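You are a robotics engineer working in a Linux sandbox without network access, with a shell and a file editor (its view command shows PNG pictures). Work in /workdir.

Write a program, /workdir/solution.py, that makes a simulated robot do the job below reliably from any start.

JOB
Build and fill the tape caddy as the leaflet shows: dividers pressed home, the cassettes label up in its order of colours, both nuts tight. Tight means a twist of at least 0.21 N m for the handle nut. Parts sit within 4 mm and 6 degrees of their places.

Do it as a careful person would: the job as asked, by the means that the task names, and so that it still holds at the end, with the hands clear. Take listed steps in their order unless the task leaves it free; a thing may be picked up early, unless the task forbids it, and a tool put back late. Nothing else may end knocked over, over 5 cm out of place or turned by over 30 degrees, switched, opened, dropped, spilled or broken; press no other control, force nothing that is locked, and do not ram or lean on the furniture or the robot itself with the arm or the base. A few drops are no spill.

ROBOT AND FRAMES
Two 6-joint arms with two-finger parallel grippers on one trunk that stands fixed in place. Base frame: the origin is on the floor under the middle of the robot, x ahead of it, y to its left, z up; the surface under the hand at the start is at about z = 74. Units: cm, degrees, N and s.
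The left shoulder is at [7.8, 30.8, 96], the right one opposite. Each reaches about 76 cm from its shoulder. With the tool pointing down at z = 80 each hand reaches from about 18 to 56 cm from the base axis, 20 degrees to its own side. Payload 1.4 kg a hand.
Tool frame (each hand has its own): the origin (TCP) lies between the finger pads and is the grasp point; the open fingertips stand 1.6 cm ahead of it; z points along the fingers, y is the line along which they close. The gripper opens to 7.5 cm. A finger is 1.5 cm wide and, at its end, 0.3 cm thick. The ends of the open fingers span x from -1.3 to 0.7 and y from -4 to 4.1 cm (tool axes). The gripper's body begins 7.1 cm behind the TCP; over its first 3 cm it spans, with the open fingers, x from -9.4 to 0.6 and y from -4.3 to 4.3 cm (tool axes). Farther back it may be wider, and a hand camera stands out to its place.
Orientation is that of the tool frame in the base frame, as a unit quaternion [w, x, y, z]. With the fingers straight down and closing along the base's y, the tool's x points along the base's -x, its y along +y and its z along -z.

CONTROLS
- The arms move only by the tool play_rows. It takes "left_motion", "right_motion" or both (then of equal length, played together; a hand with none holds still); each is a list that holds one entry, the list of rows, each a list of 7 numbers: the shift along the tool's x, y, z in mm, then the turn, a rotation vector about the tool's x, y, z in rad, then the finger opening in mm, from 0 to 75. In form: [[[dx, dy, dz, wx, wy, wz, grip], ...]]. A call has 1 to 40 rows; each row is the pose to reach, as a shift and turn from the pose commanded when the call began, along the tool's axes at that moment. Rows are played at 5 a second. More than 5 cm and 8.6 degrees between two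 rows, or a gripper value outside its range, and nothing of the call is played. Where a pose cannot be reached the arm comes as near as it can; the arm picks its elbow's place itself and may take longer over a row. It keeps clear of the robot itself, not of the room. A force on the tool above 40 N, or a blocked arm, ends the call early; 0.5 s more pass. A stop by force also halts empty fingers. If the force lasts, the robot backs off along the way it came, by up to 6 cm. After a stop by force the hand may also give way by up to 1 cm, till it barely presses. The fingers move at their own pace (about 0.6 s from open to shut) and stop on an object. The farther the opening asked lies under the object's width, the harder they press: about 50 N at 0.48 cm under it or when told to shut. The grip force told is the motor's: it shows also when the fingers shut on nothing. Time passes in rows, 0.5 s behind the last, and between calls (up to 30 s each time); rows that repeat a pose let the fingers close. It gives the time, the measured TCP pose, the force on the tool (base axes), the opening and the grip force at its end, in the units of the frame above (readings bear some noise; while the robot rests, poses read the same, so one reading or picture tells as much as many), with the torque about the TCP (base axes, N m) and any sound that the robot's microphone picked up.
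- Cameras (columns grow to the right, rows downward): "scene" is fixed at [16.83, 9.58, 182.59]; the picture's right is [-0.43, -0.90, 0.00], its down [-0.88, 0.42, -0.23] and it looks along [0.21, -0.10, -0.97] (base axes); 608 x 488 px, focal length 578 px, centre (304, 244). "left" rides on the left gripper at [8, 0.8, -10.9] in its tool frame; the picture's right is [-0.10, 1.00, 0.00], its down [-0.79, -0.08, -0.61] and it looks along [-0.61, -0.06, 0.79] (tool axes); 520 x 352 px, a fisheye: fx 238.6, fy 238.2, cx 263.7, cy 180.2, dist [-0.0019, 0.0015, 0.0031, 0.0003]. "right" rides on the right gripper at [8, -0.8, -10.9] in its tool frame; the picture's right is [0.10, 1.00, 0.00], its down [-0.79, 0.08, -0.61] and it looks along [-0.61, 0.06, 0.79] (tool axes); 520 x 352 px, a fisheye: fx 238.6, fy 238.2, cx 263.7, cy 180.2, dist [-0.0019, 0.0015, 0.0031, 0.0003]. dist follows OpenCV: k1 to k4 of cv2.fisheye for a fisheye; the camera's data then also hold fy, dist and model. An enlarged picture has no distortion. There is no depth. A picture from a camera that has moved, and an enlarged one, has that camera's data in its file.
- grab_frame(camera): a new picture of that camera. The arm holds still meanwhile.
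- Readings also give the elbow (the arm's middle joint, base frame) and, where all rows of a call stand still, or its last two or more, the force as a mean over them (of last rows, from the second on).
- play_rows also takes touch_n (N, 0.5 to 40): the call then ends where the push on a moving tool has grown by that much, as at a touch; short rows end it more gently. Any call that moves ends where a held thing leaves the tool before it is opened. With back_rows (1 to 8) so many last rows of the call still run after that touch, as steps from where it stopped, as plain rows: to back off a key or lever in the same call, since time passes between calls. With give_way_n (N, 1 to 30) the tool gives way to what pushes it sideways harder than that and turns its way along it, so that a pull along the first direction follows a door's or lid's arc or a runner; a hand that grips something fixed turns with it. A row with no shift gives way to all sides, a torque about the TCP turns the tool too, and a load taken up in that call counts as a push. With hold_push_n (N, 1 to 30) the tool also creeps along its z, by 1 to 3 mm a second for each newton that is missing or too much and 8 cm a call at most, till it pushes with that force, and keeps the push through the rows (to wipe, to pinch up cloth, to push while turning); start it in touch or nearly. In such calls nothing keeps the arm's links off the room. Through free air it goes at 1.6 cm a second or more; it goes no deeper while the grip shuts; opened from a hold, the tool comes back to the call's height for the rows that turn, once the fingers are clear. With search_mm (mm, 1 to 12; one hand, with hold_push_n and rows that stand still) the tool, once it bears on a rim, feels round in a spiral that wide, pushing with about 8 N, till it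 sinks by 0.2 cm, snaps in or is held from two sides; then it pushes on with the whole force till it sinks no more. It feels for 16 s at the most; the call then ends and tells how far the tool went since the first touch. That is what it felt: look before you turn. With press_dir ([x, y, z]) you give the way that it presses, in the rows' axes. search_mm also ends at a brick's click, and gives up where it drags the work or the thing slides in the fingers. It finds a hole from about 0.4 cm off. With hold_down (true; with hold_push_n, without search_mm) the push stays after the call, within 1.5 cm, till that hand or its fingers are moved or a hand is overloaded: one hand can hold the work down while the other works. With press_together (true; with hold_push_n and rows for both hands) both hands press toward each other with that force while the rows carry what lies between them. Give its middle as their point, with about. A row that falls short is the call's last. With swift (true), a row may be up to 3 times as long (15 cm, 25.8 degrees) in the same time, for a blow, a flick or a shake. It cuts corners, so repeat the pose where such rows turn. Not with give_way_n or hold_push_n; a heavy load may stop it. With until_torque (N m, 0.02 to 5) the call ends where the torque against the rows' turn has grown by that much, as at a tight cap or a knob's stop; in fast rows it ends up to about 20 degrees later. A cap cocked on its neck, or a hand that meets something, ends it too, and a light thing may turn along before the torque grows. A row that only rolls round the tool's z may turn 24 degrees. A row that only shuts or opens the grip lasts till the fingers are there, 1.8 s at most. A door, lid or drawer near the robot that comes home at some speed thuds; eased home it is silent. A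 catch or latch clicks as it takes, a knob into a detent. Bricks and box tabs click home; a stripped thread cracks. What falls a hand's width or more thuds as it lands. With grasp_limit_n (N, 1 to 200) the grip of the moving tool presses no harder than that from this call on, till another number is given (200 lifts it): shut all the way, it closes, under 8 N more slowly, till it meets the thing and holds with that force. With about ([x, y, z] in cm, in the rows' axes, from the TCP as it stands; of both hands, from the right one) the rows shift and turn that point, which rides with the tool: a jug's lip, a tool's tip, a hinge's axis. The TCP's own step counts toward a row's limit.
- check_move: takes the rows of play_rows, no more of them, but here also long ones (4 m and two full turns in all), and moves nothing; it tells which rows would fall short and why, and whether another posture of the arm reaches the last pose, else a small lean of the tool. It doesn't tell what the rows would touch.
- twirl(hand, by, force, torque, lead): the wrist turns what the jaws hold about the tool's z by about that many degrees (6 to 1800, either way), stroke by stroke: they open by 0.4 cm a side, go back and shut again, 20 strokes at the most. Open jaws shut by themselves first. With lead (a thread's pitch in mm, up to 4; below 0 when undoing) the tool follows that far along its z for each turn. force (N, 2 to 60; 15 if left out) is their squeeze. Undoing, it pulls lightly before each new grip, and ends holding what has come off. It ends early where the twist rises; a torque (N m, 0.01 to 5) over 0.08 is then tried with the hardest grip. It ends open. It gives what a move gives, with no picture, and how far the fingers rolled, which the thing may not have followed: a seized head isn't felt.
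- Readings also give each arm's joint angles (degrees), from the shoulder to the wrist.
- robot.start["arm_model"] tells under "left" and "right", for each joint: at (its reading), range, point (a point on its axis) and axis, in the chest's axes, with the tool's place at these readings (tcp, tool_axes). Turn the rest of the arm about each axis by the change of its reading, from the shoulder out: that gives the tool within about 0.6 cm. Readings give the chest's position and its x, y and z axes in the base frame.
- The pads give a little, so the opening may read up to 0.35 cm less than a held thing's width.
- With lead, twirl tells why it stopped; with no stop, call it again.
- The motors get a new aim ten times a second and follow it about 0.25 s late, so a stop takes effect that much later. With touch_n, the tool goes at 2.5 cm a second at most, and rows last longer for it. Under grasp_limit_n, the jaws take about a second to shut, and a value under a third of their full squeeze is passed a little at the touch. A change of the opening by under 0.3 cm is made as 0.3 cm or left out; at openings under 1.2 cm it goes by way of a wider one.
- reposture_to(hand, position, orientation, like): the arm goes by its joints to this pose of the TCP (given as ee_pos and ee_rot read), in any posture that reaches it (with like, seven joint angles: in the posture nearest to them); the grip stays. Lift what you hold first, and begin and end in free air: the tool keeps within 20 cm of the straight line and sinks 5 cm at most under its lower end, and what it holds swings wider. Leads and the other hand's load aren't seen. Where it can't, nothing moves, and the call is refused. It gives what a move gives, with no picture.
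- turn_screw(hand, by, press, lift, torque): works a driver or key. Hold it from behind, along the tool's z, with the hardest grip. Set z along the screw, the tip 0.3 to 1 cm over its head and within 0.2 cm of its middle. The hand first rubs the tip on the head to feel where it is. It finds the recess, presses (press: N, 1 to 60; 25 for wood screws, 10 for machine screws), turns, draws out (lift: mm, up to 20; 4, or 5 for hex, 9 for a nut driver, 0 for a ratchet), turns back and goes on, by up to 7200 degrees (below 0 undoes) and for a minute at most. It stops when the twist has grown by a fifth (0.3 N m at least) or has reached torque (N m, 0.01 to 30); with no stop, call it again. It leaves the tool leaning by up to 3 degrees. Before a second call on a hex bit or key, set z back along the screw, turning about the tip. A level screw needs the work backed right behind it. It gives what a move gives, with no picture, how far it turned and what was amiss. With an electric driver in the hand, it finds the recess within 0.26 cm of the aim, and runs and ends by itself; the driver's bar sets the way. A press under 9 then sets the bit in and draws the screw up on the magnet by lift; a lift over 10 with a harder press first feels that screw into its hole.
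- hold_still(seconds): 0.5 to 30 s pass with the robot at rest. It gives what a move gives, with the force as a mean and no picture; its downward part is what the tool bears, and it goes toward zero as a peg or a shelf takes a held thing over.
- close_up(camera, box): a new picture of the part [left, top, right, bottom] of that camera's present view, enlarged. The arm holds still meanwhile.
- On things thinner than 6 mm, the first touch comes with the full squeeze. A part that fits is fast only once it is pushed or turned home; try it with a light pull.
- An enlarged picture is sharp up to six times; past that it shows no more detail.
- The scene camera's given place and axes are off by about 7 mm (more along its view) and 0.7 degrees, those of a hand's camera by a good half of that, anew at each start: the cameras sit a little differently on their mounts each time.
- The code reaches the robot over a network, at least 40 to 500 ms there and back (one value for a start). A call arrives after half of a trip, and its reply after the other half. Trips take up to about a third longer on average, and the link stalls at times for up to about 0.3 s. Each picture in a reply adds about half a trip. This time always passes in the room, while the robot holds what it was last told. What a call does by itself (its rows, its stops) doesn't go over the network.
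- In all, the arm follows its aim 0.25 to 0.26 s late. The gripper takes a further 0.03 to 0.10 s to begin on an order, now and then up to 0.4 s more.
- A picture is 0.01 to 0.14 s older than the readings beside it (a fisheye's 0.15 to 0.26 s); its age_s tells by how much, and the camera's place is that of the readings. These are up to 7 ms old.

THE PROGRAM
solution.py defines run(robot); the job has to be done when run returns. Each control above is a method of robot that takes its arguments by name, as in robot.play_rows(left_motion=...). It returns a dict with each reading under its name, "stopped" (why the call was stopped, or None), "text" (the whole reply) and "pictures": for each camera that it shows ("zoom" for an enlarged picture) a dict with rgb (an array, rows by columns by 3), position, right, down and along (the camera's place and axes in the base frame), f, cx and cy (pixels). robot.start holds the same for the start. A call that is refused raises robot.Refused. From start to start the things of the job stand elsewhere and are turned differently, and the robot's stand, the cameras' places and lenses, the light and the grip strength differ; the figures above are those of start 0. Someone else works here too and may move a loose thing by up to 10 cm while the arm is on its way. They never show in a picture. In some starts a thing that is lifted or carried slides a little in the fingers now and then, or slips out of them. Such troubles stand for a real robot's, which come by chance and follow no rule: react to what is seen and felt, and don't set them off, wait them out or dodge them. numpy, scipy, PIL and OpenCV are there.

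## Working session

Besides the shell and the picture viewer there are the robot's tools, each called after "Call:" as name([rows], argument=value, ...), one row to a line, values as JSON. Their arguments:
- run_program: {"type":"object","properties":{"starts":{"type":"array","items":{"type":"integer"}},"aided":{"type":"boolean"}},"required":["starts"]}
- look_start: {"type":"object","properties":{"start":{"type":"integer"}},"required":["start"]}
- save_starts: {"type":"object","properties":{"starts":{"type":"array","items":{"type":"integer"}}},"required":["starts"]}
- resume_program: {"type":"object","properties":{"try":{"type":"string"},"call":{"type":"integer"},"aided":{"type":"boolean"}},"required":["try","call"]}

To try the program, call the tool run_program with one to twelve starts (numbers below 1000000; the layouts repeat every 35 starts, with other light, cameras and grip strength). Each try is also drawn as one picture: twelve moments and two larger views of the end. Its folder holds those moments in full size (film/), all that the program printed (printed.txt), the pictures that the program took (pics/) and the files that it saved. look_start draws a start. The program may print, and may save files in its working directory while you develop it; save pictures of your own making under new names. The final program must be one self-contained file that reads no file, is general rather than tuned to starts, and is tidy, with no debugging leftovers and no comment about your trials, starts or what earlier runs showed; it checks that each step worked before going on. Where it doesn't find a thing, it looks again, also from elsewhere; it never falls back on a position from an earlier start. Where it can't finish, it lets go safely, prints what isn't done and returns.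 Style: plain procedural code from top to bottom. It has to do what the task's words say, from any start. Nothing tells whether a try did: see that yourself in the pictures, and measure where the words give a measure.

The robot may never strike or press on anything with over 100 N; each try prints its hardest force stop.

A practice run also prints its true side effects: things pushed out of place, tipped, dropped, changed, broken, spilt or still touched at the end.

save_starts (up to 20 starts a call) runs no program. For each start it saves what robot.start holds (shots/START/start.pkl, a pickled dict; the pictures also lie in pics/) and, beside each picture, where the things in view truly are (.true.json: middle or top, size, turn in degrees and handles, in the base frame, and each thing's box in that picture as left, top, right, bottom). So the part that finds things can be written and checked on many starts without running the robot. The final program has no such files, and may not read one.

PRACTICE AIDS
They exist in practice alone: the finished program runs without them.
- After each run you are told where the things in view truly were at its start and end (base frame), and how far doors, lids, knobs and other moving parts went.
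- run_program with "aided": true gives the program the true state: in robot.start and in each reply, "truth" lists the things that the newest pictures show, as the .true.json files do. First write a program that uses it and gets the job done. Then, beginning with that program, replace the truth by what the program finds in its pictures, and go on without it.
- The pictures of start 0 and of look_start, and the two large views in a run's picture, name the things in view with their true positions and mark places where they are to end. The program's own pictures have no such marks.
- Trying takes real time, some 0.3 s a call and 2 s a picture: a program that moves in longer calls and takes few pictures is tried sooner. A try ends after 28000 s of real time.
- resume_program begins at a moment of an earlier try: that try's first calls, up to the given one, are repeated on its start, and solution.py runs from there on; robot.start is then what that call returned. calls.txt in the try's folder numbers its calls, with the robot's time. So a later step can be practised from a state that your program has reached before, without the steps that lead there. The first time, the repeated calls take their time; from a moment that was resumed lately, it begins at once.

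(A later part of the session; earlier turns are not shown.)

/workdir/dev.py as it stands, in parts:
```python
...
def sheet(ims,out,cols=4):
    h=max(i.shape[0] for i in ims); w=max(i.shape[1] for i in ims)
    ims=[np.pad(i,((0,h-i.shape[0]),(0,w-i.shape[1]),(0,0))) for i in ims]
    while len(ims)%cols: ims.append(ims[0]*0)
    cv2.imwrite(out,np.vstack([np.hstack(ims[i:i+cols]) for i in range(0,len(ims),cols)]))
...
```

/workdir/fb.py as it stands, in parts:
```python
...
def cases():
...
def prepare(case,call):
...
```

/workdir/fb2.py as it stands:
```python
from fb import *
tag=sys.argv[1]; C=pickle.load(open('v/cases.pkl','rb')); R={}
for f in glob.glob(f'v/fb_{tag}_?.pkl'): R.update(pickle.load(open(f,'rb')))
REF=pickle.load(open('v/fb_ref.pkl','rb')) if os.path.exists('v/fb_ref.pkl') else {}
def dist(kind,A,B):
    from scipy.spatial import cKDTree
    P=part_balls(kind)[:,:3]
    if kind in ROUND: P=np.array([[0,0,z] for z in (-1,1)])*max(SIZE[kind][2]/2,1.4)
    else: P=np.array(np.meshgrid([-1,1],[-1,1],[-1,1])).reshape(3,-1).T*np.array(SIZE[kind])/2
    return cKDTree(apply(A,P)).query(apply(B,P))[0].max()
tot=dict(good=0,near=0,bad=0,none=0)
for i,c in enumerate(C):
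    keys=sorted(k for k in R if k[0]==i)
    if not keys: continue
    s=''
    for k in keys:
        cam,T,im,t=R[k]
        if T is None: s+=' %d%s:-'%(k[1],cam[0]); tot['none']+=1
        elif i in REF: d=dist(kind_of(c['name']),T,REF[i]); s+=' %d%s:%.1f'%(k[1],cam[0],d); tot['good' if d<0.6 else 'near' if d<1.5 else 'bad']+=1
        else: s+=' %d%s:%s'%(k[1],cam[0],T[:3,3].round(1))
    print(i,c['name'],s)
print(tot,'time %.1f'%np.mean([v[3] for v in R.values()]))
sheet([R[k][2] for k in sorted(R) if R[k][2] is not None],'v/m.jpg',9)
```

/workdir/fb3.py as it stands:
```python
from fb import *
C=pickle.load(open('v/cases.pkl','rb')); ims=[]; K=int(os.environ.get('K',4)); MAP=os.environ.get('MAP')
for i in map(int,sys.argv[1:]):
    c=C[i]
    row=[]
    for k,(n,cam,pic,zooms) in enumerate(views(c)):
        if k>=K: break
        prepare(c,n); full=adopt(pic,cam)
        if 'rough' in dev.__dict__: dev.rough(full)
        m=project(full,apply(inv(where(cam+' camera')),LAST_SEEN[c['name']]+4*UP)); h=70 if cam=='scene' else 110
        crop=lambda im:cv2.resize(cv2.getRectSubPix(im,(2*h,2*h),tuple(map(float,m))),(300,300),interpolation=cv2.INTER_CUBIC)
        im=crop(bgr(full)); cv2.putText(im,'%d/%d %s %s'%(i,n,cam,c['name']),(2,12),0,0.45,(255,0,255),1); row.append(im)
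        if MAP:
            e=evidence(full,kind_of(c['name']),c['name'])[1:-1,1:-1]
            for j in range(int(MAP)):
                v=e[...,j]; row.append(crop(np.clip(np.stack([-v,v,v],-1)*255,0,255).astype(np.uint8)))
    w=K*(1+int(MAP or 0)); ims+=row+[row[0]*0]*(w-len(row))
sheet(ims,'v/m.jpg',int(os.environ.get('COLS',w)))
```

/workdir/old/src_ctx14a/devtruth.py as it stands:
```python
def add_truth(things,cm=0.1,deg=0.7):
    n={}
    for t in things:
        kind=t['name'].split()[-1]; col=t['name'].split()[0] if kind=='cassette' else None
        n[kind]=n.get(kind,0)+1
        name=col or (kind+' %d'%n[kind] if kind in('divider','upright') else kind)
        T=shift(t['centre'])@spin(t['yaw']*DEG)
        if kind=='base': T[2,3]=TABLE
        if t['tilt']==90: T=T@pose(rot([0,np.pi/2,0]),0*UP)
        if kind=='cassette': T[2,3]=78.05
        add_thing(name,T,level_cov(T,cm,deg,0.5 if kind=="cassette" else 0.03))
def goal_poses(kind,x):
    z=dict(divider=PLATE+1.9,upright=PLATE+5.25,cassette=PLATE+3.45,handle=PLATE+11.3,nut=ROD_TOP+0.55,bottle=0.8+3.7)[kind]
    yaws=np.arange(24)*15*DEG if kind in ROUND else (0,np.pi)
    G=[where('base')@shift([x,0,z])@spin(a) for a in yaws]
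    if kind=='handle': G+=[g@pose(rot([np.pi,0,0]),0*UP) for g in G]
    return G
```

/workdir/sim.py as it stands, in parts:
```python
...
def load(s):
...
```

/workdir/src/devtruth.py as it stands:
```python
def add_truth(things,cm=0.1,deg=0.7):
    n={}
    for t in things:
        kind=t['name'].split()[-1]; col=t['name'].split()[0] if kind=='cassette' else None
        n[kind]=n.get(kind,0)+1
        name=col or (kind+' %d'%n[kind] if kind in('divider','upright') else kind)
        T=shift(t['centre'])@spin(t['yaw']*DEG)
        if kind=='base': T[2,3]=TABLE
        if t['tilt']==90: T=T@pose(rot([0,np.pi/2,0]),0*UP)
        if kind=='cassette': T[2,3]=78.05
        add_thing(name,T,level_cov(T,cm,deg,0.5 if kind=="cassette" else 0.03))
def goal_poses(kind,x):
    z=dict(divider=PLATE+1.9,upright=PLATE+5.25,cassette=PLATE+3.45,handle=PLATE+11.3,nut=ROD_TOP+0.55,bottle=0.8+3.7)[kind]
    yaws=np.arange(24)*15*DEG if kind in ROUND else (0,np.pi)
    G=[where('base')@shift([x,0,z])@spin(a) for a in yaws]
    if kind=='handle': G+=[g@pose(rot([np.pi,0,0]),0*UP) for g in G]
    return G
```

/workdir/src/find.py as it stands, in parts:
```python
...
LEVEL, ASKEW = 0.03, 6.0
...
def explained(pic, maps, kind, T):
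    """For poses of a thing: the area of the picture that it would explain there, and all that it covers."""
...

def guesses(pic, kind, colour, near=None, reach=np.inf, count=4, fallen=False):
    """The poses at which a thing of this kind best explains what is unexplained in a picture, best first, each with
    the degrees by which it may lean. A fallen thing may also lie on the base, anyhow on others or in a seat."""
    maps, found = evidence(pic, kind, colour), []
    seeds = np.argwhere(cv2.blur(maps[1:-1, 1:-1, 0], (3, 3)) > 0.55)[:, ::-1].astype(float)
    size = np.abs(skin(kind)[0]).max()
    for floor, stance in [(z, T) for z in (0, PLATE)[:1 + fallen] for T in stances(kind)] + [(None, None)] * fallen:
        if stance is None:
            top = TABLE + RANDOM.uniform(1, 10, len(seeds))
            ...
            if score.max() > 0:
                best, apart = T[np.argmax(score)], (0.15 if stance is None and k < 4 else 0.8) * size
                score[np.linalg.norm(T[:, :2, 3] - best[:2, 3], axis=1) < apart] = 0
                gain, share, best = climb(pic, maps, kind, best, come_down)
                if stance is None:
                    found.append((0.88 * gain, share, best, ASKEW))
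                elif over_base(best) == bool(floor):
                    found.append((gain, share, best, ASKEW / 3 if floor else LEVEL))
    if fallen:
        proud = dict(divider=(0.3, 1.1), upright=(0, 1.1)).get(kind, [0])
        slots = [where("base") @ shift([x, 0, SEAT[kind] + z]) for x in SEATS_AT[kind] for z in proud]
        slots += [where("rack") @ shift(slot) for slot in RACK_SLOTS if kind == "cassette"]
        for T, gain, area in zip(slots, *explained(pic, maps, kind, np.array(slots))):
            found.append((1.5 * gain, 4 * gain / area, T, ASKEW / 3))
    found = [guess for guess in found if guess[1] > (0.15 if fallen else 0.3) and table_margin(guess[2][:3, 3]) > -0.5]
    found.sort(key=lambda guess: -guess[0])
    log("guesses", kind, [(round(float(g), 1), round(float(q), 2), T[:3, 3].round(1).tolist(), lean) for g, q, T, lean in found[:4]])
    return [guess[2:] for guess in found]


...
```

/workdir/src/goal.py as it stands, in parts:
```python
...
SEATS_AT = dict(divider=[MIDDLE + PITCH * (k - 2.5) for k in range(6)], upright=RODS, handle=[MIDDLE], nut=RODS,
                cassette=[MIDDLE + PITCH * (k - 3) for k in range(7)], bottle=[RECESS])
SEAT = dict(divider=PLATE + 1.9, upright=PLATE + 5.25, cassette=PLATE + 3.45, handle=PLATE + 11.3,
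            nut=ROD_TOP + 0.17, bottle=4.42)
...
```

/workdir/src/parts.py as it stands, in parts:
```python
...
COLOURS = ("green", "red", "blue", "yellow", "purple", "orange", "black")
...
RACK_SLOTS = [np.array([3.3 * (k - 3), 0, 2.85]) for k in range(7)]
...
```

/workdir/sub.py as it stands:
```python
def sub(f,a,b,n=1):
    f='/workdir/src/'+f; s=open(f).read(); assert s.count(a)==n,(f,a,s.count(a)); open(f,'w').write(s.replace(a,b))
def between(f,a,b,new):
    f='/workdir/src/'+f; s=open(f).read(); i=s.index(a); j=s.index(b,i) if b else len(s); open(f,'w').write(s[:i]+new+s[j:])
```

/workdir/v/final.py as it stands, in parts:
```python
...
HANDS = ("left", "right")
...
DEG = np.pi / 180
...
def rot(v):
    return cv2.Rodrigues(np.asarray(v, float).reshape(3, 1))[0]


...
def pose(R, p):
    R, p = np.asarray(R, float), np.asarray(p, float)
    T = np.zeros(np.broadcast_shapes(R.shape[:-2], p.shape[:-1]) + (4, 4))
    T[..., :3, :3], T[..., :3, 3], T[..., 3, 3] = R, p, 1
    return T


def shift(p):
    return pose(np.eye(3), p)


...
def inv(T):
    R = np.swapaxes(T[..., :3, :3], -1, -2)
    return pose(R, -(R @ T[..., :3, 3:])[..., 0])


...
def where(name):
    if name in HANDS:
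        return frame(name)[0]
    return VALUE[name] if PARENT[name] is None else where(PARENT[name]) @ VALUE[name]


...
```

```bash
cd /workdir && export OMP_NUM_THREADS=1 OPENBLAS_NUM_THREADS=1 && cat dev.py | head -30; time (python fb1.py c 0 & python fb1.py c 1; wait); python fb2.py c | cut -c1-220
```

```text
import sys,pickle,json,os,time
MODS='kin state cam shapes parts track look find move plan goal survey act fit screw drag job'.split()+os.environ.get('MORE','').split()
for _m in MODS:
    exec(compile(open(f'/workdir/src/{_m}.py').read(),f'/workdir/src/{_m}.py','exec'))
np.set_printoptions(precision=3,suppress=True,linewidth=200)
def shot(s): return pickle.load(open(f'/workdir/shots/{s}/start.pkl','rb'))
def bgr(pic,scale=1): return cv2.resize(np.ascontiguousarray(pic['rgb'][...,::-1]),None,fx=scale,fy=scale,interpolation=cv2.INTER_CUBIC if scale>=1 else cv2.INTER_AREA)
def dots(im,uv,scale=1,col=(0,0,255),r=14):
    for u in uv: cv2.circle(im,(int(((u[0]+.5)*scale-.5)*16),int(((u[1]+.5)*scale-.5)*16)),r,col,-1,cv2.LINE_AA,4)
    return im
def draw(pic,names=None,scale=1,im=None,col=(0,0,255),step=7.0):
    if im is None: im=bgr(pic,scale)
    for n in names or THING:
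        T=relative(pic['camera']+' camera',n)[0]
        m=edge_samples(pic,T,THING[n]['shape'],surroundings(pic,[n]),step)
        dots(im,project(pic,apply(T,m['X'])),scale,col)
    return im
def sheet(ims,out,cols=4):
    h=max(i.shape[0] for i in ims); w=max(i.shape[1] for i in ims)
    ims=[np.pad(i,((0,h-i.shape[0]),(0,w-i.shape[1]),(0,0))) for i in ims]
    while len(ims)%cols: ims.append(ims[0]*0)
    cv2.imwrite(out,np.vstack([np.hstack(ims[i:i+cols]) for i in range(0,len(ims),cols)]))
def truth_of(s):
    out=[]
    for c in ('scene','right','left'):
        for t in json.load(open(f'/workdir/shots/{s}/pics/000_{c}.true.json'))['things']:
            if not any(t['centre']==o['centre'] for o in out): out.append(t)
    return out
exec(open('/workdir/src/devtruth.py').read())
def load_state(path='/workdir/v/state0.pkl'):
0 handle  1184r:[33.4 -6.5 74.8]
1 upright 2  619r:[ 29.9 -47.1  79.2]
2 nut 2  1291l:[57.2 31.5 74.9]
3 red  822l:[41.4 50.  77.5] 828l:[41.5 49.3 80.1]
4 purple  1057l:[40.1 53.4 78.1] 1059l:[40.2 53.5 78.1]
5 purple  1079l:[39.9 53.4 78.3] 1081l:[40.2 53.4 78. ]
6 nut 1  1551l:[64.2 16.8 74.7]
7 bottle  1812r:[ 54.3 -18.7  78. ]
8 divider 4  753r:[ 48.9 -16.8  74.7]
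9 nut 1  1327l:[67.1  4.3 74.7]
10 divider 4  166r:[ 34.5 -42.4  77. ]
11 divider 4  210r:[48.3 -1.2 78. ] 213l:- 214s:[47.7 -2.1 79. ] 217l:- 220r:- 224s:[48.1 -1.5 78.2] 226l:-
12 divider 3  858l:[34.1  3.8 74.7]
13 yellow  758l:[40.9 39.3 79. ] 760l:[39.7 41.2 82.8] 764s:[40.3 37.7 80.1] 768l:[42.7 32.7 78.1] 770l:[40.9 39.  79.1] 773s:[40.3 37.7 80.2] 779l:[41.3 38.9 78.7]
14 yellow  825l:[39.9 39.  79.1]
15 orange  1029l:[39.6 25.9 78.1] 1031l:- 1034s:- 1037l:[39.6 26.1 77.9] 1040l:[39.7 25.8 78. ] 1043s:-
16 divider 2  66r:[ 50.5 -28.4  74.7]
17 green  698l:-
18 divider 2  308l:[48.5  1.  77.9] 312r:- 313s:- 316r:-
19 orange  1031l:[41.  29.2 78.2] 1033l:[40.  28.6 79. ] 1035s:[39.9 28.9 79. ]
20 divider 2  419r:[49.4 -7.9 78.1]
21 handle  1153r:[35.8 -0.9 74.8]
22 bottle  1807r:[ 66.4 -31.4  77.7]
23 divider 2  463r:[43.8 -9.8 74.7]
24 upright 1  770r:- 777l:- 780s:- 785l:- 789r:[72.2 -9.8 75. ]
25 green  1391l:[43.8 42.  78.9]
26 handle  1847l:[62.  46.4 74.8]
27 divider 1  379r:[ 36.6 -23.8  75.9]
28 orange  1142l:[30.5 20.  79.1] 1144l:[30.6 19.8 79.1] 1146s:- 1149l:[30.5 19.9 79.1] 1151l:[30.2 19.6 79.4] 1154s:- 1160l:[30.4 19.7 79. ]
29 nut 1  1487l:[47.3 23.  74.7]
30 bottle  1981r:[ 67.6 -47.2  75.5]
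31 divider 5  243r:[ 40.3 -11.7  74.7]
32 upright 1  610r:[ 57.6 -38.   75. ]
33 divider 4  277l:[37.3 20.8 75.9]
34 divider 2  424r:[ 65.  -36.   74.7]
35 bottle  1862r:[ 55.7 -17.8  77.7]
36 divider 2  465r:[ 62.8 -16.7  74.7]
37 nut 1  1406r:[ 61.5 -19.6  74.7]
38 divider 1  313r:[ 49.1 -53.   75.9]
39 nut 1  1493r:[32.8 -8.2 74.7]
40 upright 1  618l:[47.6 13.5 81.1] 621r:[47.9 14.  81.4]
41 divider 1  262l:[46.3  2.9 77.9] 264r:- 265s:[45.9  2.8 78.8] 267r:- 270l:- 274s:[46.3  2.9 77.9]
42 divider 2  413r:[ 50.2 -21.8  74.7]
43 nut 2  1540l:[53.9 65.2 74.7]
44 divider 3  171r:[ 33.7 -43.5  75.1]
45 divider 3  232l:[49.4  1.8 77.4] 234r:- 235s:- 237r:[49.5  2.1 77.2] 240l:- 247s:[49.3  1.8 77.7] 249l:[49.5  1.8 77.3]
46 divider 6  319r:[47.9 -8.4 77.9] 322l:- 323s:[48.  -8.3 79. ] 328l:[47.6 -8.3 78. ] 331r:- 334s:[47.8 -8.3 79. ] 339l:-
{'good': 0, 'near': 0, 'bad': 0, 'none': 26} time 2.0
real	1m59.298s
user	3m25.073s
sys	0m3.690s
```

```bash
cd /workdir && cat > fb6.py <<'EOF'
from fb import *
tag=sys.argv[1]; R={}
for f in glob.glob(f'v/fb_{tag}_?.pkl'): R.update(pickle.load(open(f,'rb')))
only=[int(a) for a in sys.argv[2:]]
ims=[]; seen=set()
for k in sorted(R):
    if R[k][2] is not None and (k[0] in only if only else k[0] not in seen): ims.append(R[k][2]); seen.add(k[0])
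sheet(ims,'v/m.jpg',8)
EOF
python fb6.py c
```

```text
(no output)
```

View /workdir/v/m.jpg

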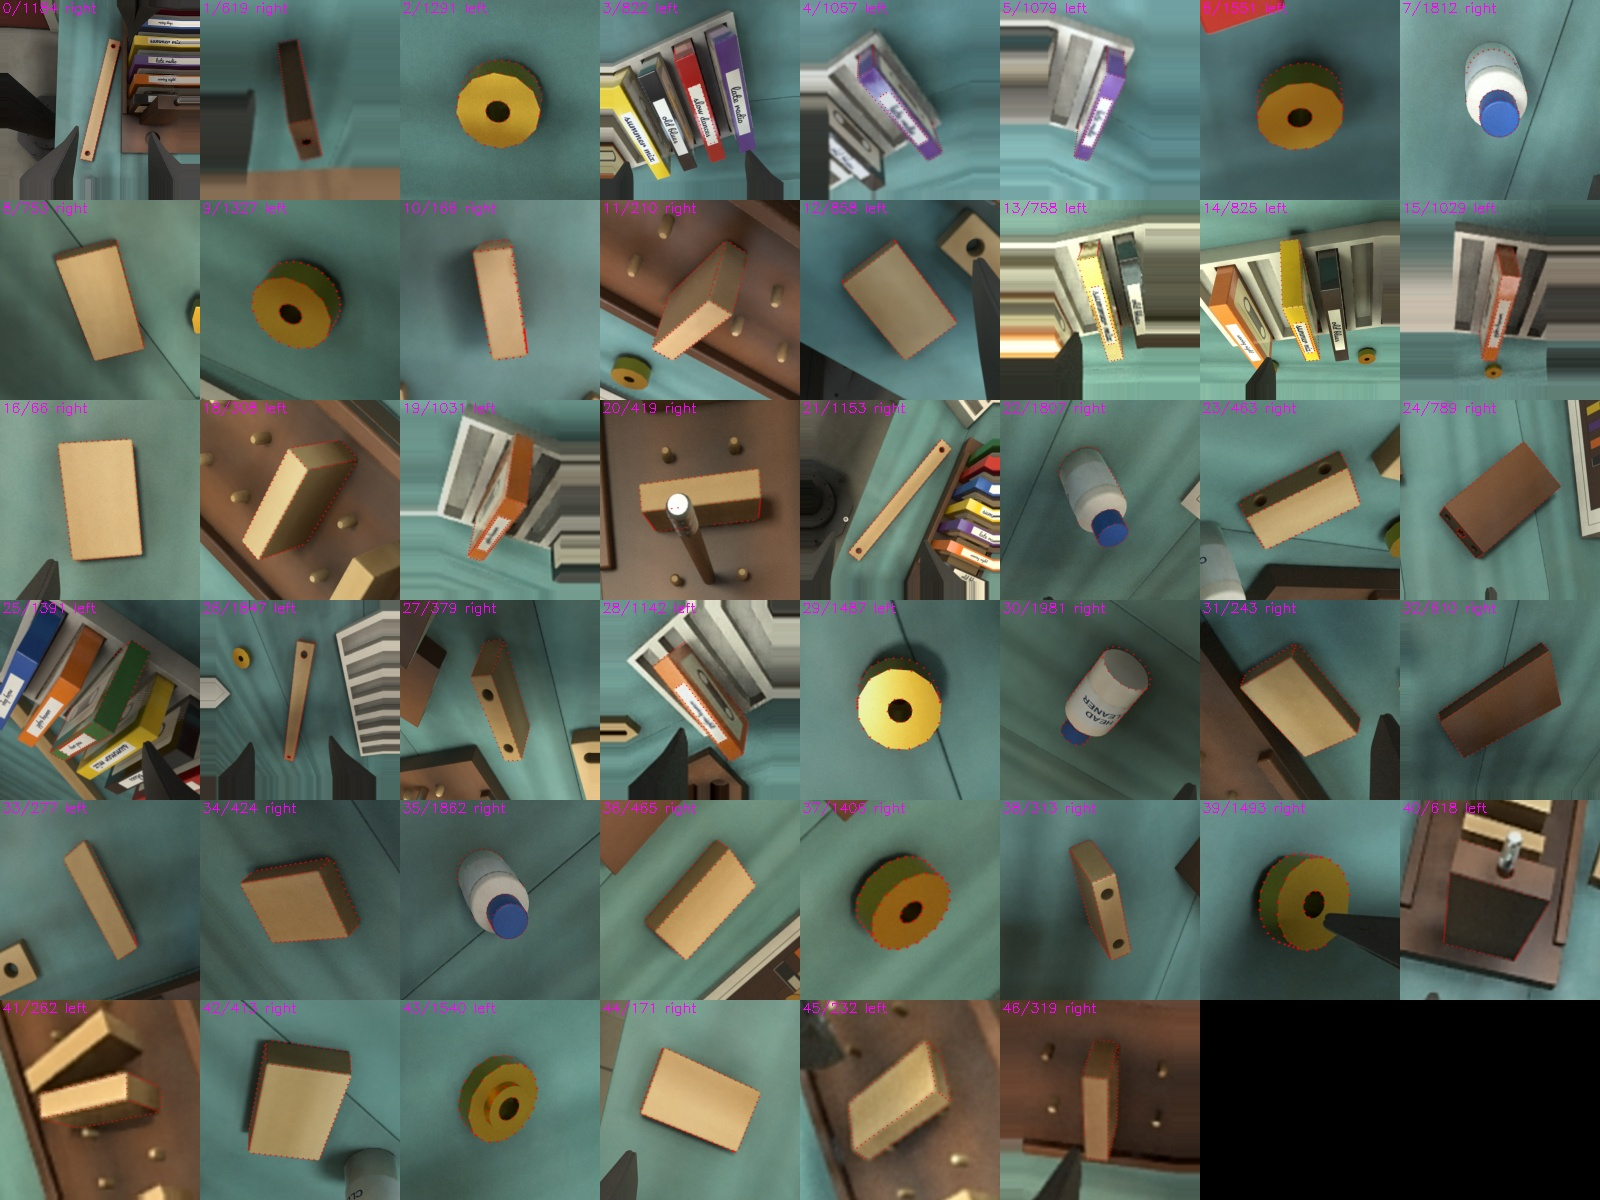

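```bash
cd /workdir && export OMP_NUM_THREADS=1 OPENBLAS_NUM_THREADS=1 && grep -n "def level_cov" -A8 src/*.py | grep -v exp | head -12; grep -n "def tie" -A14 src/state.py; for s in 0 1 2; do SEED=$s V=1 python fb1.py x 2 17 | cut -c1-250; done; K=2 MAP=2 python fb3.py 17
```

```text
src/state.py:28:def level_cov(T, cm, degrees, lean=0.03):
src/state.py-29-    """The uncertainty, in its own axes, of a thing that rests on a level surface."""
src/state.py-30-    A = adjoint(pose(T[:3, :3].T, 0 * UP))
src/state.py-31-    return A @ variances([cm, cm, 0.1 * lean], [lean, lean, degrees]) @ A.T
src/state.py-32-
src/state.py-33-
src/state.py-34-PLAY = np.array([0.08, 0.06, 0.06, 0.15, 0.12, 0.2]) * DEG
src/state.py-35-
src/state.py-36-
131:def tie(name, to, noise):
132-    """Make a new thing's error follow that of the frame it was found from, but for the noise."""
133-    _, H, cov = relative(to, name)
134-    P, gain = FILTER["cov"], np.zeros(H.T.shape)
135-    gain[BLOCK[name]] = np.linalg.solve(cov + noise, H @ P).T[BLOCK[name]]
136-    A = np.eye(len(P)) - gain @ H
137-    FILTER["cov"] = A @ P @ A.T + gain @ noise @ gain.T
138-
139-
140-def attach(name, parent):
141-    """From now on a thing rides with this hand or thing (None: it stays where it is)."""
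142-    T, H, cov = relative(parent, name)
143-    own, P = BLOCK[name], FILTER["cov"]
144-    cross = H @ P
145-    P[own, :], P[:, own] = cross, cross.T
-- 17 698 left
guesses cassette [(19.6, 1.71, [45.3, 26.9, 78.1], 2.0), (19.2, 0.7, [43.7, 26.6, 79.4], 6.0), (19.2, 0.6, [43.1, 26.8, 79.8], 6.0), (19.0, 0.77, [43.9, 26.5, 79.3], 6.0)]
guesses cassette [(17.9, 0.55, [45.6, 26.4, 77.4], 0.03), (8.0, 0.31, [42.0, 26.4, 77.4], 0.03)]
guesses cassette [(29.0, 0.57, [40.2, 27.0, 83.8], 6.0), (28.9, 2.52, [45.3, 26.9, 78.1], 2.0), (28.5, 0.58, [42.7, 26.9, 83.4], 6.0), (28.3, 0.24, [44.3, 26.2, 85.6], 6.0)]
marks green [0.344 0.494 0.561 0.285 0.422]
guesses cassette [(22.4, 0.7, [44.2, 26.6, 79.1], 6.0), (22.3, 0.76, [43.2, 26.6, 79.8], 6.0), (22.1, 0.47, [41.4, 26.7, 83.3], 6.0), (21.7, 1.89, [45.3, 26.9, 78.1], 2.0)]
marks green [0.614 0.552 0.26  0.485 0.268]
-- 17 698 left
guesses cassette [(19.8, 0.75, [41.4, 26.8, 81.0], 6.0), (19.6, 1.71, [45.3, 26.9, 78.1], 2.0), (19.4, 0.73, [43.6, 26.6, 79.6], 6.0), (19.2, 0.65, [44.0, 26.6, 79.3], 6.0)]
guesses cassette [(18.0, 0.56, [45.6, 26.3, 77.4], 0.03)]
guesses cassette [(28.9, 2.52, [45.3, 26.9, 78.1], 2.0), (26.9, 0.46, [44.3, 26.5, 82.9], 6.0), (26.7, 0.39, [43.6, 26.3, 83.3], 6.0), (24.5, 0.3, [42.7, 27.7, 83.0], 6.0)]
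marks green [0.514 0.194 0.252 0.336 0.204]
guesses cassette [(28.9, 2.52, [45.3, 26.9, 78.1], 2.0), (28.6, 0.47, [40.2, 26.8, 83.6], 6.0), (28.1, 0.57, [41.6, 26.8, 83.3], 6.0), (27.9, 0.3, [42.9, 26.3, 84.7], 6.0)]
marks green [0.514 0.289 0.274 0.132 0.179]
-- 17 698 left
guesses cassette [(19.6, 0.77, [42.1, 26.7, 80.8], 6.0), (19.6, 0.68, [42.0, 26.8, 80.9], 6.0), (19.6, 1.71, [45.3, 26.9, 78.1], 2.0), (19.3, 0.71, [42.2, 26.8, 80.8], 6.0)]
guesses cassette [(17.9, 0.54, [45.5, 26.4, 77.4], 0.03), (13.5, 0.49, [43.8, 26.2, 77.4], 0.03)]
guesses cassette [(28.9, 0.37, [41.4, 26.1, 84.1], 6.0), (28.9, 2.52, [45.3, 26.9, 78.1], 2.0), (28.6, 0.25, [39.6, 26.3, 85.9], 6.0), (28.1, 0.55, [41.3, 26.7, 83.3], 6.0)]
marks green [0.351 0.494 0.211 0.47  0.206]
guesses cassette [(28.9, 2.52, [45.3, 26.9, 78.1], 2.0), (27.8, 0.55, [41.6, 26.9, 83.3], 6.0), (26.6, 0.37, [45.1, 26.2, 83.6], 6.0), (26.3, 0.16, [40.3, 26.5, 84.9], 6.0)]
marks green [0.514 0.298 0.197 0.124 0.187]
guesses cassette [(28.9, 2.52, [45.3, 26.9, 78.1], 2.0), (27.9, 0.56, [41.2, 26.8, 83.4], 6.0), (27.9, 0.17, [41.2, 25.3, 85.8], 6.0), (27.4, 0.53, [40.7, 26.6, 83.2], 6.0)]
marks green [0.514 0.287 0.178 0.255 0.466]
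```

```bash
cd /workdir && export OMP_NUM_THREADS=1 OPENBLAS_NUM_THREADS=1 && grep -n "RACK_SLOTS\b.*=\|def rack_shape" -A9 src/parts.py | head -40; cat > /tmp/t.py <<'EOF'
from fb import *
C=pickle.load(open('v/cases.pkl','rb'))
for tag in 'ac':
  R={}
  for f in glob.glob(f'v/fb_{tag}_?.pkl'): R.update(pickle.load(open(f,'rb')))
  for k in sorted(R):
    c=C[k[0]]
    if c['name'] in COLOURS and R[k][1] is not None and (tag=='c' or k[0]==17):
        prepare(c,k[1]); T=inv(where('rack'))@R[k][1]
        s=np.argmin(np.linalg.norm(T[:3,3]-RACK_SLOTS,axis=1))
        R_=T[:3,:3]*np.sign(np.diag(T[:3,:3]))
        print(tag,k,R[k][0],(T[:3,3]-RACK_SLOTS[s]).round(2),np.degrees(Rotation.from_matrix(R_).as_rotvec()).round(0) if np.linalg.det(R_)>0 else '')
EOF
PYTHONPATH=. python /tmp/t.py
```

```text
12:RACK_SLOTS = [np.array([3.3 * (k - 3), 0, 2.85]) for k in range(7)]
13-PANEL = np.array([-0.11, -10.0, -10.3])
14-
15-
16-def base_shape():
17-    shape = [box([0, 0, PLATE / 2], SIZE["base"], "brown", 0.02), hole([RECESS, 0, PLATE], 1.62)]
18-    shape += [box([MIDDLE, s * 6.1, PLATE + RAIL / 2], [22.0, 1.0, RAIL], "brown", 0.2) for s in (-1, 1)]
19-    shape += [cone([x, 0, PLATE], 0.38, ROD_TOP - PLATE - 0.1, "steel", edges="sides") for x in RODS]
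20-    shape += [cone([x, 0, ROD_TOP - 0.1], (0.38, 0.3), 0.1, "steel", edges="top") for x in RODS]
21-    for x in RODS + [MIDDLE + PITCH * (k - 2.5) for k in range(6)]:Traceback (most recent call last):
  File "/tmp/t.py", line 1, in <module>
    from fb import *
  File "/workdir/fb.py", line 2, in <module>
    from dev import *
  File "/workdir/dev.py", line 4, in <module>
    exec(compile(open(f'/workdir/src/{_m}.py').read(),f'/workdir/src/{_m}.py','exec'))
    ~~~~^^^^^^^^^^^^^^^^^^^^^^^^^^^^^^^^^^^^^^^^^^^^^^^^^^^^^^^^^^^^^^^^^^^^^^^^^^^^^^
  File "/workdir/src/kin.py", line 10, in <module>
    import cv2
ModuleNotFoundError: No module named 'cv2'
```

```bash
cd /workdir && export OMP_NUM_THREADS=1 OPENBLAS_NUM_THREADS=1 && cp /tmp/t.py fb7.py && python fb7.py; grep -n '"rack"' src/parts.py | cut -c1-200; grep -n 'rack' src/parts.py | head
```

```text
a (17, 698) left [-0.23  1.02  1.03] [10. -0.  0.]
c (3, 822) left [-0.26 -0.24 -0.57] [-0. -0. -0.]
c (3, 828) left [-1.04 -0.1   2.1 ] [-11. -82.  -4.]
c (4, 1057) left [-0.01  0.21  0.1 ] [ 0. -1.  0.]
c (4, 1059) left [0.03 0.08 0.09] [-0.  0.  0.]
c (5, 1079) left [-0.03  0.39  0.28] [0. 0. 1.]
c (5, 1081) left [-0.07  0.17  0.05] [-0.  0. -0.]
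c (13, 758) left [-0.06 -0.33  1.01] [ 9.  1. -0.]
c (13, 760) left [ 1.21 -1.02  4.76] [ -3. -49.  15.]
c (13, 764) scene [ 1.38 -1.27  2.07] [ 8. -1.  1.]
c (13, 768) left [ 0.19 -0.11  0.01] [-0. -0. -2.]
c (13, 770) left [ 0.24 -0.4   1.11] [10.  1. -0.]
c (13, 773) scene [ 1.41 -1.29  2.15] [ 9. -1.  1.]
c (13, 779) left [0.46 0.04 0.71] [10. -1.  1.]
c (14, 825) left [ 0.02 -1.35  1.05] [-11.   0.  -2.]
c (15, 1029) left [-0.33 -0.17  0.03] [-0.  1. -0.]
c (15, 1037) left [-0.09 -0.15 -0.12] [-0. -1.  0.]
c (15, 1040) left [-0.32 -0.31 -0.02] [-1.  1.  1.]
c (19, 1031) left [ 0.14 -0.45  0.12] [ 8. -0. -2.]
c (19, 1033) left [-0.37  0.6   0.98] [10.  6.  1.]
c (19, 1035) scene [-0.05  0.71  1.  ] [11.  0. -1.]
c (25, 1391) left [ 0.15 -1.32  0.88] [-11.  -1.   0.]
c (28, 1142) left [-0.21  1.13  1.12] [10.  0. -1.]
c (28, 1144) left [-0.07  1.15  1.05] [11.  0. -0.]
c (28, 1149) left [-0.12  1.09  1.08] [11. -0. -0.]
c (28, 1151) left [0.09 0.81 1.35] [10. -1.  0.]
c (28, 1160) left [0.05 1.01 1.  ] [11.  1. -0.]
11:FIXTURES, ROUND = ("base", "rack", "leaflet"), ("nut", "bottle")
9:            nut=(2.9, 2.9, 1.5), bottle=(3.0, 3.0, 7.4), rack=(23.7, 12.4, 2.4), leaflet=(0.2, 41.7, 29.8),
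11:FIXTURES, ROUND = ("base", "rack", "leaflet"), ("nut", "bottle")
```

```bash
cd /workdir && export OMP_NUM_THREADS=1 OPENBLAS_NUM_THREADS=1 && cat > e.py <<'EOF'
from sub import *
between('find.py','''    if fallen:
        proud =''','''    found = [guess for guess''','''    if fallen:
        seats = seat_poses(kind)
        for T, gain, area in zip(seats, *explained(pic, maps, kind, seats)):
            found.append((1.5 * gain, 4 * gain / area, T, ASKEW / 3 if pic["camera"] in HANDS else ASKEW))
''')
sub('find.py','''def guesses(pic, kind''','''def seat_poses(kind):
    """The poses of a part that has fallen into a seat or a slot, or is caught on its dowels or with one end on
    its rim."""
    proud = dict(divider=(0.3, 1.1), upright=(0, 1.1)).get(kind, [0])
    poses = [where("base") @ shift([x, 0, SEAT[kind] + z]) for x in SEATS_AT[kind] for z in proud]
    for side in (-1, 0, 1) * (kind == "cassette"):
        caught = pose(rot([10.5 * side * DEG, 0, 0]), np.array([0, 1.1 * side, 1.05 * abs(side)]))
        poses += [where("rack") @ shift(slot) @ caught for slot in RACK_SLOTS]
    return np.array(poses)


def guesses(pic, kind''')
EOF
python e.py; sed -n '/^def guesses/,/^def suppose/p' src/find.py | tail -14; (python fb1.py d 0 & python fb1.py d 1; wait); python fb2.py d | cut -c1-220 | grep -E "^(3|4|5|11|13|14|15|17|18|19|25|28|41|45|46) |good"
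```

```text
                    found.append((0.88 * gain, share, best, ASKEW))
                elif over_base(best) == bool(floor):
                    found.append((gain, share, best, ASKEW / 3 if floor else LEVEL))
    if fallen:
        seats = seat_poses(kind)
        for T, gain, area in zip(seats, *explained(pic, maps, kind, seats)):
            found.append((1.5 * gain, 4 * gain / area, T, ASKEW / 3 if pic["camera"] in HANDS else ASKEW))
    found = [guess for guess in found if guess[1] > (0.15 if fallen else 0.3) and table_margin(guess[2][:3, 3]) > -0.5]
    found.sort(key=lambda guess: -guess[0])
    log("guesses", kind, [(round(float(g), 1), round(float(q), 2), T[:3, 3].round(1).tolist(), lean) for g, q, T, lean in found[:4]])
    return [guess[2:] for guess in found]


def suppose(pic, name, T, lean):
3 red  822l:[41.4 50.  77.5] 828l:[41.5 49.3 80.1]
4 purple  1057l:[40.1 53.4 78.1] 1059l:[40.2 53.5 78.1]
5 purple  1079l:[39.9 53.4 78.3] 1081l:[40.2 53.4 78. ]
11 divider 4  210r:[48.3 -1.2 78. ] 213l:- 214s:[48.1 -1.6 78.3] 217l:- 220r:- 224s:- 226l:-
13 yellow  758l:[40.9 39.3 79. ] 760l:[39.7 41.2 82.8] 764s:[41.3 40.  78.2] 768l:[42.7 32.7 78.1] 770l:[40.9 39.1 79.1] 773s:[40.3 37.7 80.2] 779l:[41.3 38.9 78.7]
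14 yellow  825l:[39.9 39.  79.1]
15 orange  1029l:[39.6 25.9 78.1] 1031l:- 1034s:- 1037l:[39.6 26.1 77.9] 1040l:[39.7 25.8 78. ] 1043s:-
17 green  698l:[44.2 26.7 79.1]
18 divider 2  308l:[48.5  1.  77.9] 312r:- 313s:- 316r:-
19 orange  1031l:- 1033l:[40. 29. 79.] 1035s:[39.9 29.1 78.8]
25 green  1391l:[43.8 42.  79.1]
28 orange  1142l:[30.6 19.9 79. ] 1144l:[30.5 19.8 79.1] 1146s:- 1149l:[30.5 19.9 79.1] 1151l:[30.6 19.9 79.1] 1154s:- 1160l:[30.4 19.7 79. ]
41 divider 1  262l:[46.3  2.9 77.9] 264r:- 265s:[45.9  2.8 78.8] 267r:- 270l:- 274s:[46.3  2.9 77.9]
45 divider 3  232l:[49.4  1.8 77.4] 234r:- 235s:- 237r:[49.5  2.1 77.2] 240l:- 247s:[49.3  1.8 77.7] 249l:[49.5  1.8 77.3]
46 divider 6  319r:[47.9 -8.4 77.9] 322l:- 323s:[48.1 -8.3 78.6] 328l:[47.6 -8.3 78. ] 331r:- 334s:[47.7 -8.3 79.3] 339l:-
{'good': 0, 'near': 0, 'bad': 0, 'none': 27} time 2.3
```

```bash
cd /workdir && export OMP_NUM_THREADS=1 OPENBLAS_NUM_THREADS=1 && cat fb3.py; V=1 python fb1.py x 2 46 13 | cut -c1-250 | grep -A7 -E "^-- (46 322|13 768|46 331)"; K=4 MAP=2 python fb3.py 46 13 3 41
```

```text
from fb import *
C=pickle.load(open('v/cases.pkl','rb')); ims=[]; K=int(os.environ.get('K',4)); MAP=os.environ.get('MAP')
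for i in map(int,sys.argv[1:]):
    c=C[i]
    row=[]
    for k,(n,cam,pic,zooms) in enumerate(views(c)):
        if k>=K: break
        prepare(c,n); full=adopt(pic,cam)
        if 'rough' in dev.__dict__: dev.rough(full)
        m=project(full,apply(inv(where(cam+' camera')),LAST_SEEN[c['name']]+4*UP)); h=70 if cam=='scene' else 110
        crop=lambda im:cv2.resize(cv2.getRectSubPix(im,(2*h,2*h),tuple(map(float,m))),(300,300),interpolation=cv2.INTER_CUBIC)
        im=crop(bgr(full)); cv2.putText(im,'%d/%d %s %s'%(i,n,cam,c['name']),(2,12),0,0.45,(255,0,255),1); row.append(im)
        if MAP:
            e=evidence(full,kind_of(c['name']),c['name'])[1:-1,1:-1]
            for j in range(int(MAP)):
                v=e[...,j]; row.append(crop(np.clip(np.stack([-v,v,v],-1)*255,0,255).astype(np.uint8)))
    w=K*(1+int(MAP or 0)); ims+=row+[row[0]*0]*(w-len(row))
sheet(ims,'v/m.jpg',int(os.environ.get('COLS',w)))
-- 13 768 left
guesses cassette [(18.3, 0.2, [42.0, 36.6, 77.4], 0.03), (16.2, 0.16, [42.9, 35.9, 78.9], 6.0), (16.0, 0.19, [42.0, 33.5, 78.8], 6.0), (15.4, 0.18, [43.0, 33.5, 78.8], 6.0)]
guesses cassette []
guesses cassette [(19.7, 0.21, [40.9, 36.5, 77.4], 0.03), (13.1, 0.34, [42.7, 32.9, 78.1], 2.0), (7.2, 0.2, [41.2, 39.3, 78.0], 2.0)]
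marks yellow [0.528 0.793 0.538]
holes yellow 1 0.503 [0.42] True False None
-- 13 770 left
guesses cassette [(23.6, 0.97, [41.2, 39.3, 78.0], 2.0), (23.3, 0.24, [40.3, 39.5, 80.0], 6.0), (22.9, 0.33, [40.9, 39.2, 79.5], 6.0), (22.5, 0.31, [41.0, 39.2, 79.5], 6.0)]
--
-- 46 322 left
guesses divider [(36.1, 2.72, [47.6, -8.3, 78.2], 2.0), (33.8, 2.31, [47.6, -8.3, 79.0], 2.0), (25.9, 0.72, [47.3, -7.8, 79.2], 6.0), (25.7, 0.77, [47.4, -8.4, 78.8], 6.0)]
guesses divider []
guesses divider [(36.7, 2.76, [47.6, -8.3, 78.2], 2.0), (28.0, 0.82, [47.4, -8.5, 77.9], 2.0), (27.5, 0.8, [47.3, -6.8, 79.1], 6.0), (27.0, 1.84, [47.6, -8.3, 79.0], 2.0)]
marks divider 6 [0.445 0.425 0.385 0.162 0.212]
guesses divider [(36.9, 2.78, [47.6, -8.3, 78.2], 2.0), (28.0, 0.82, [47.4, -8.6, 77.9], 2.0), (27.6, 0.81, [47.2, -6.8, 79.2], 6.0), (26.9, 1.84, [47.6, -8.3, 79.0], 2.0)]
marks divider 6 [0.492 0.429 0.481 0.17  0.264]
guesses divider [(36.9, 2.78, [47.6, -8.3, 78.2], 2.0), (28.2, 0.82, [47.4, -8.5, 77.9], 2.0), (27.5, 0.75, [47.3, -7.3, 79.4], 6.0), (27.1, 1.85, [47.6, -8.3, 79.0], 2.0)]
--
-- 46 331 right
guesses divider [(14.4, 1.23, [47.6, -8.3, 78.2], 2.0), (13.7, 0.45, [47.4, -8.1, 77.9], 2.0), (13.7, 0.45, [47.4, -8.1, 77.9], 2.0), (13.4, 0.46, [47.9, -8.4, 78.3], 6.0)]
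guesses divider []
guesses divider [(19.5, 0.65, [48.0, -8.2, 77.9], 2.0), (18.4, 0.65, [47.9, -8.2, 78.1], 6.0), (18.3, 0.61, [48.0, -8.8, 78.6], 6.0), (17.4, 0.56, [48.0, -9.4, 79.2], 6.0)]
marks divider 6 [0.501 0.372 0.352 0.387 0.346]
-- 46 334 scene
guesses divider [(14.6, 3.46, [47.6, -8.3, 78.2], 6.0), (14.4, 3.36, [47.6, -8.3, 79.0], 6.0), (10.0, 0.88, [47.8, -8.4, 77.9], 2.0), (10.0, 0.88, [47.8, -8.4, 77.9], 2.0)]
guesses divider []
```

```bash
cd /workdir && export OMP_NUM_THREADS=1 OPENBLAS_NUM_THREADS=1 && K=6 python fb3.py 46 13 41 11
```

```text
(no output)
```

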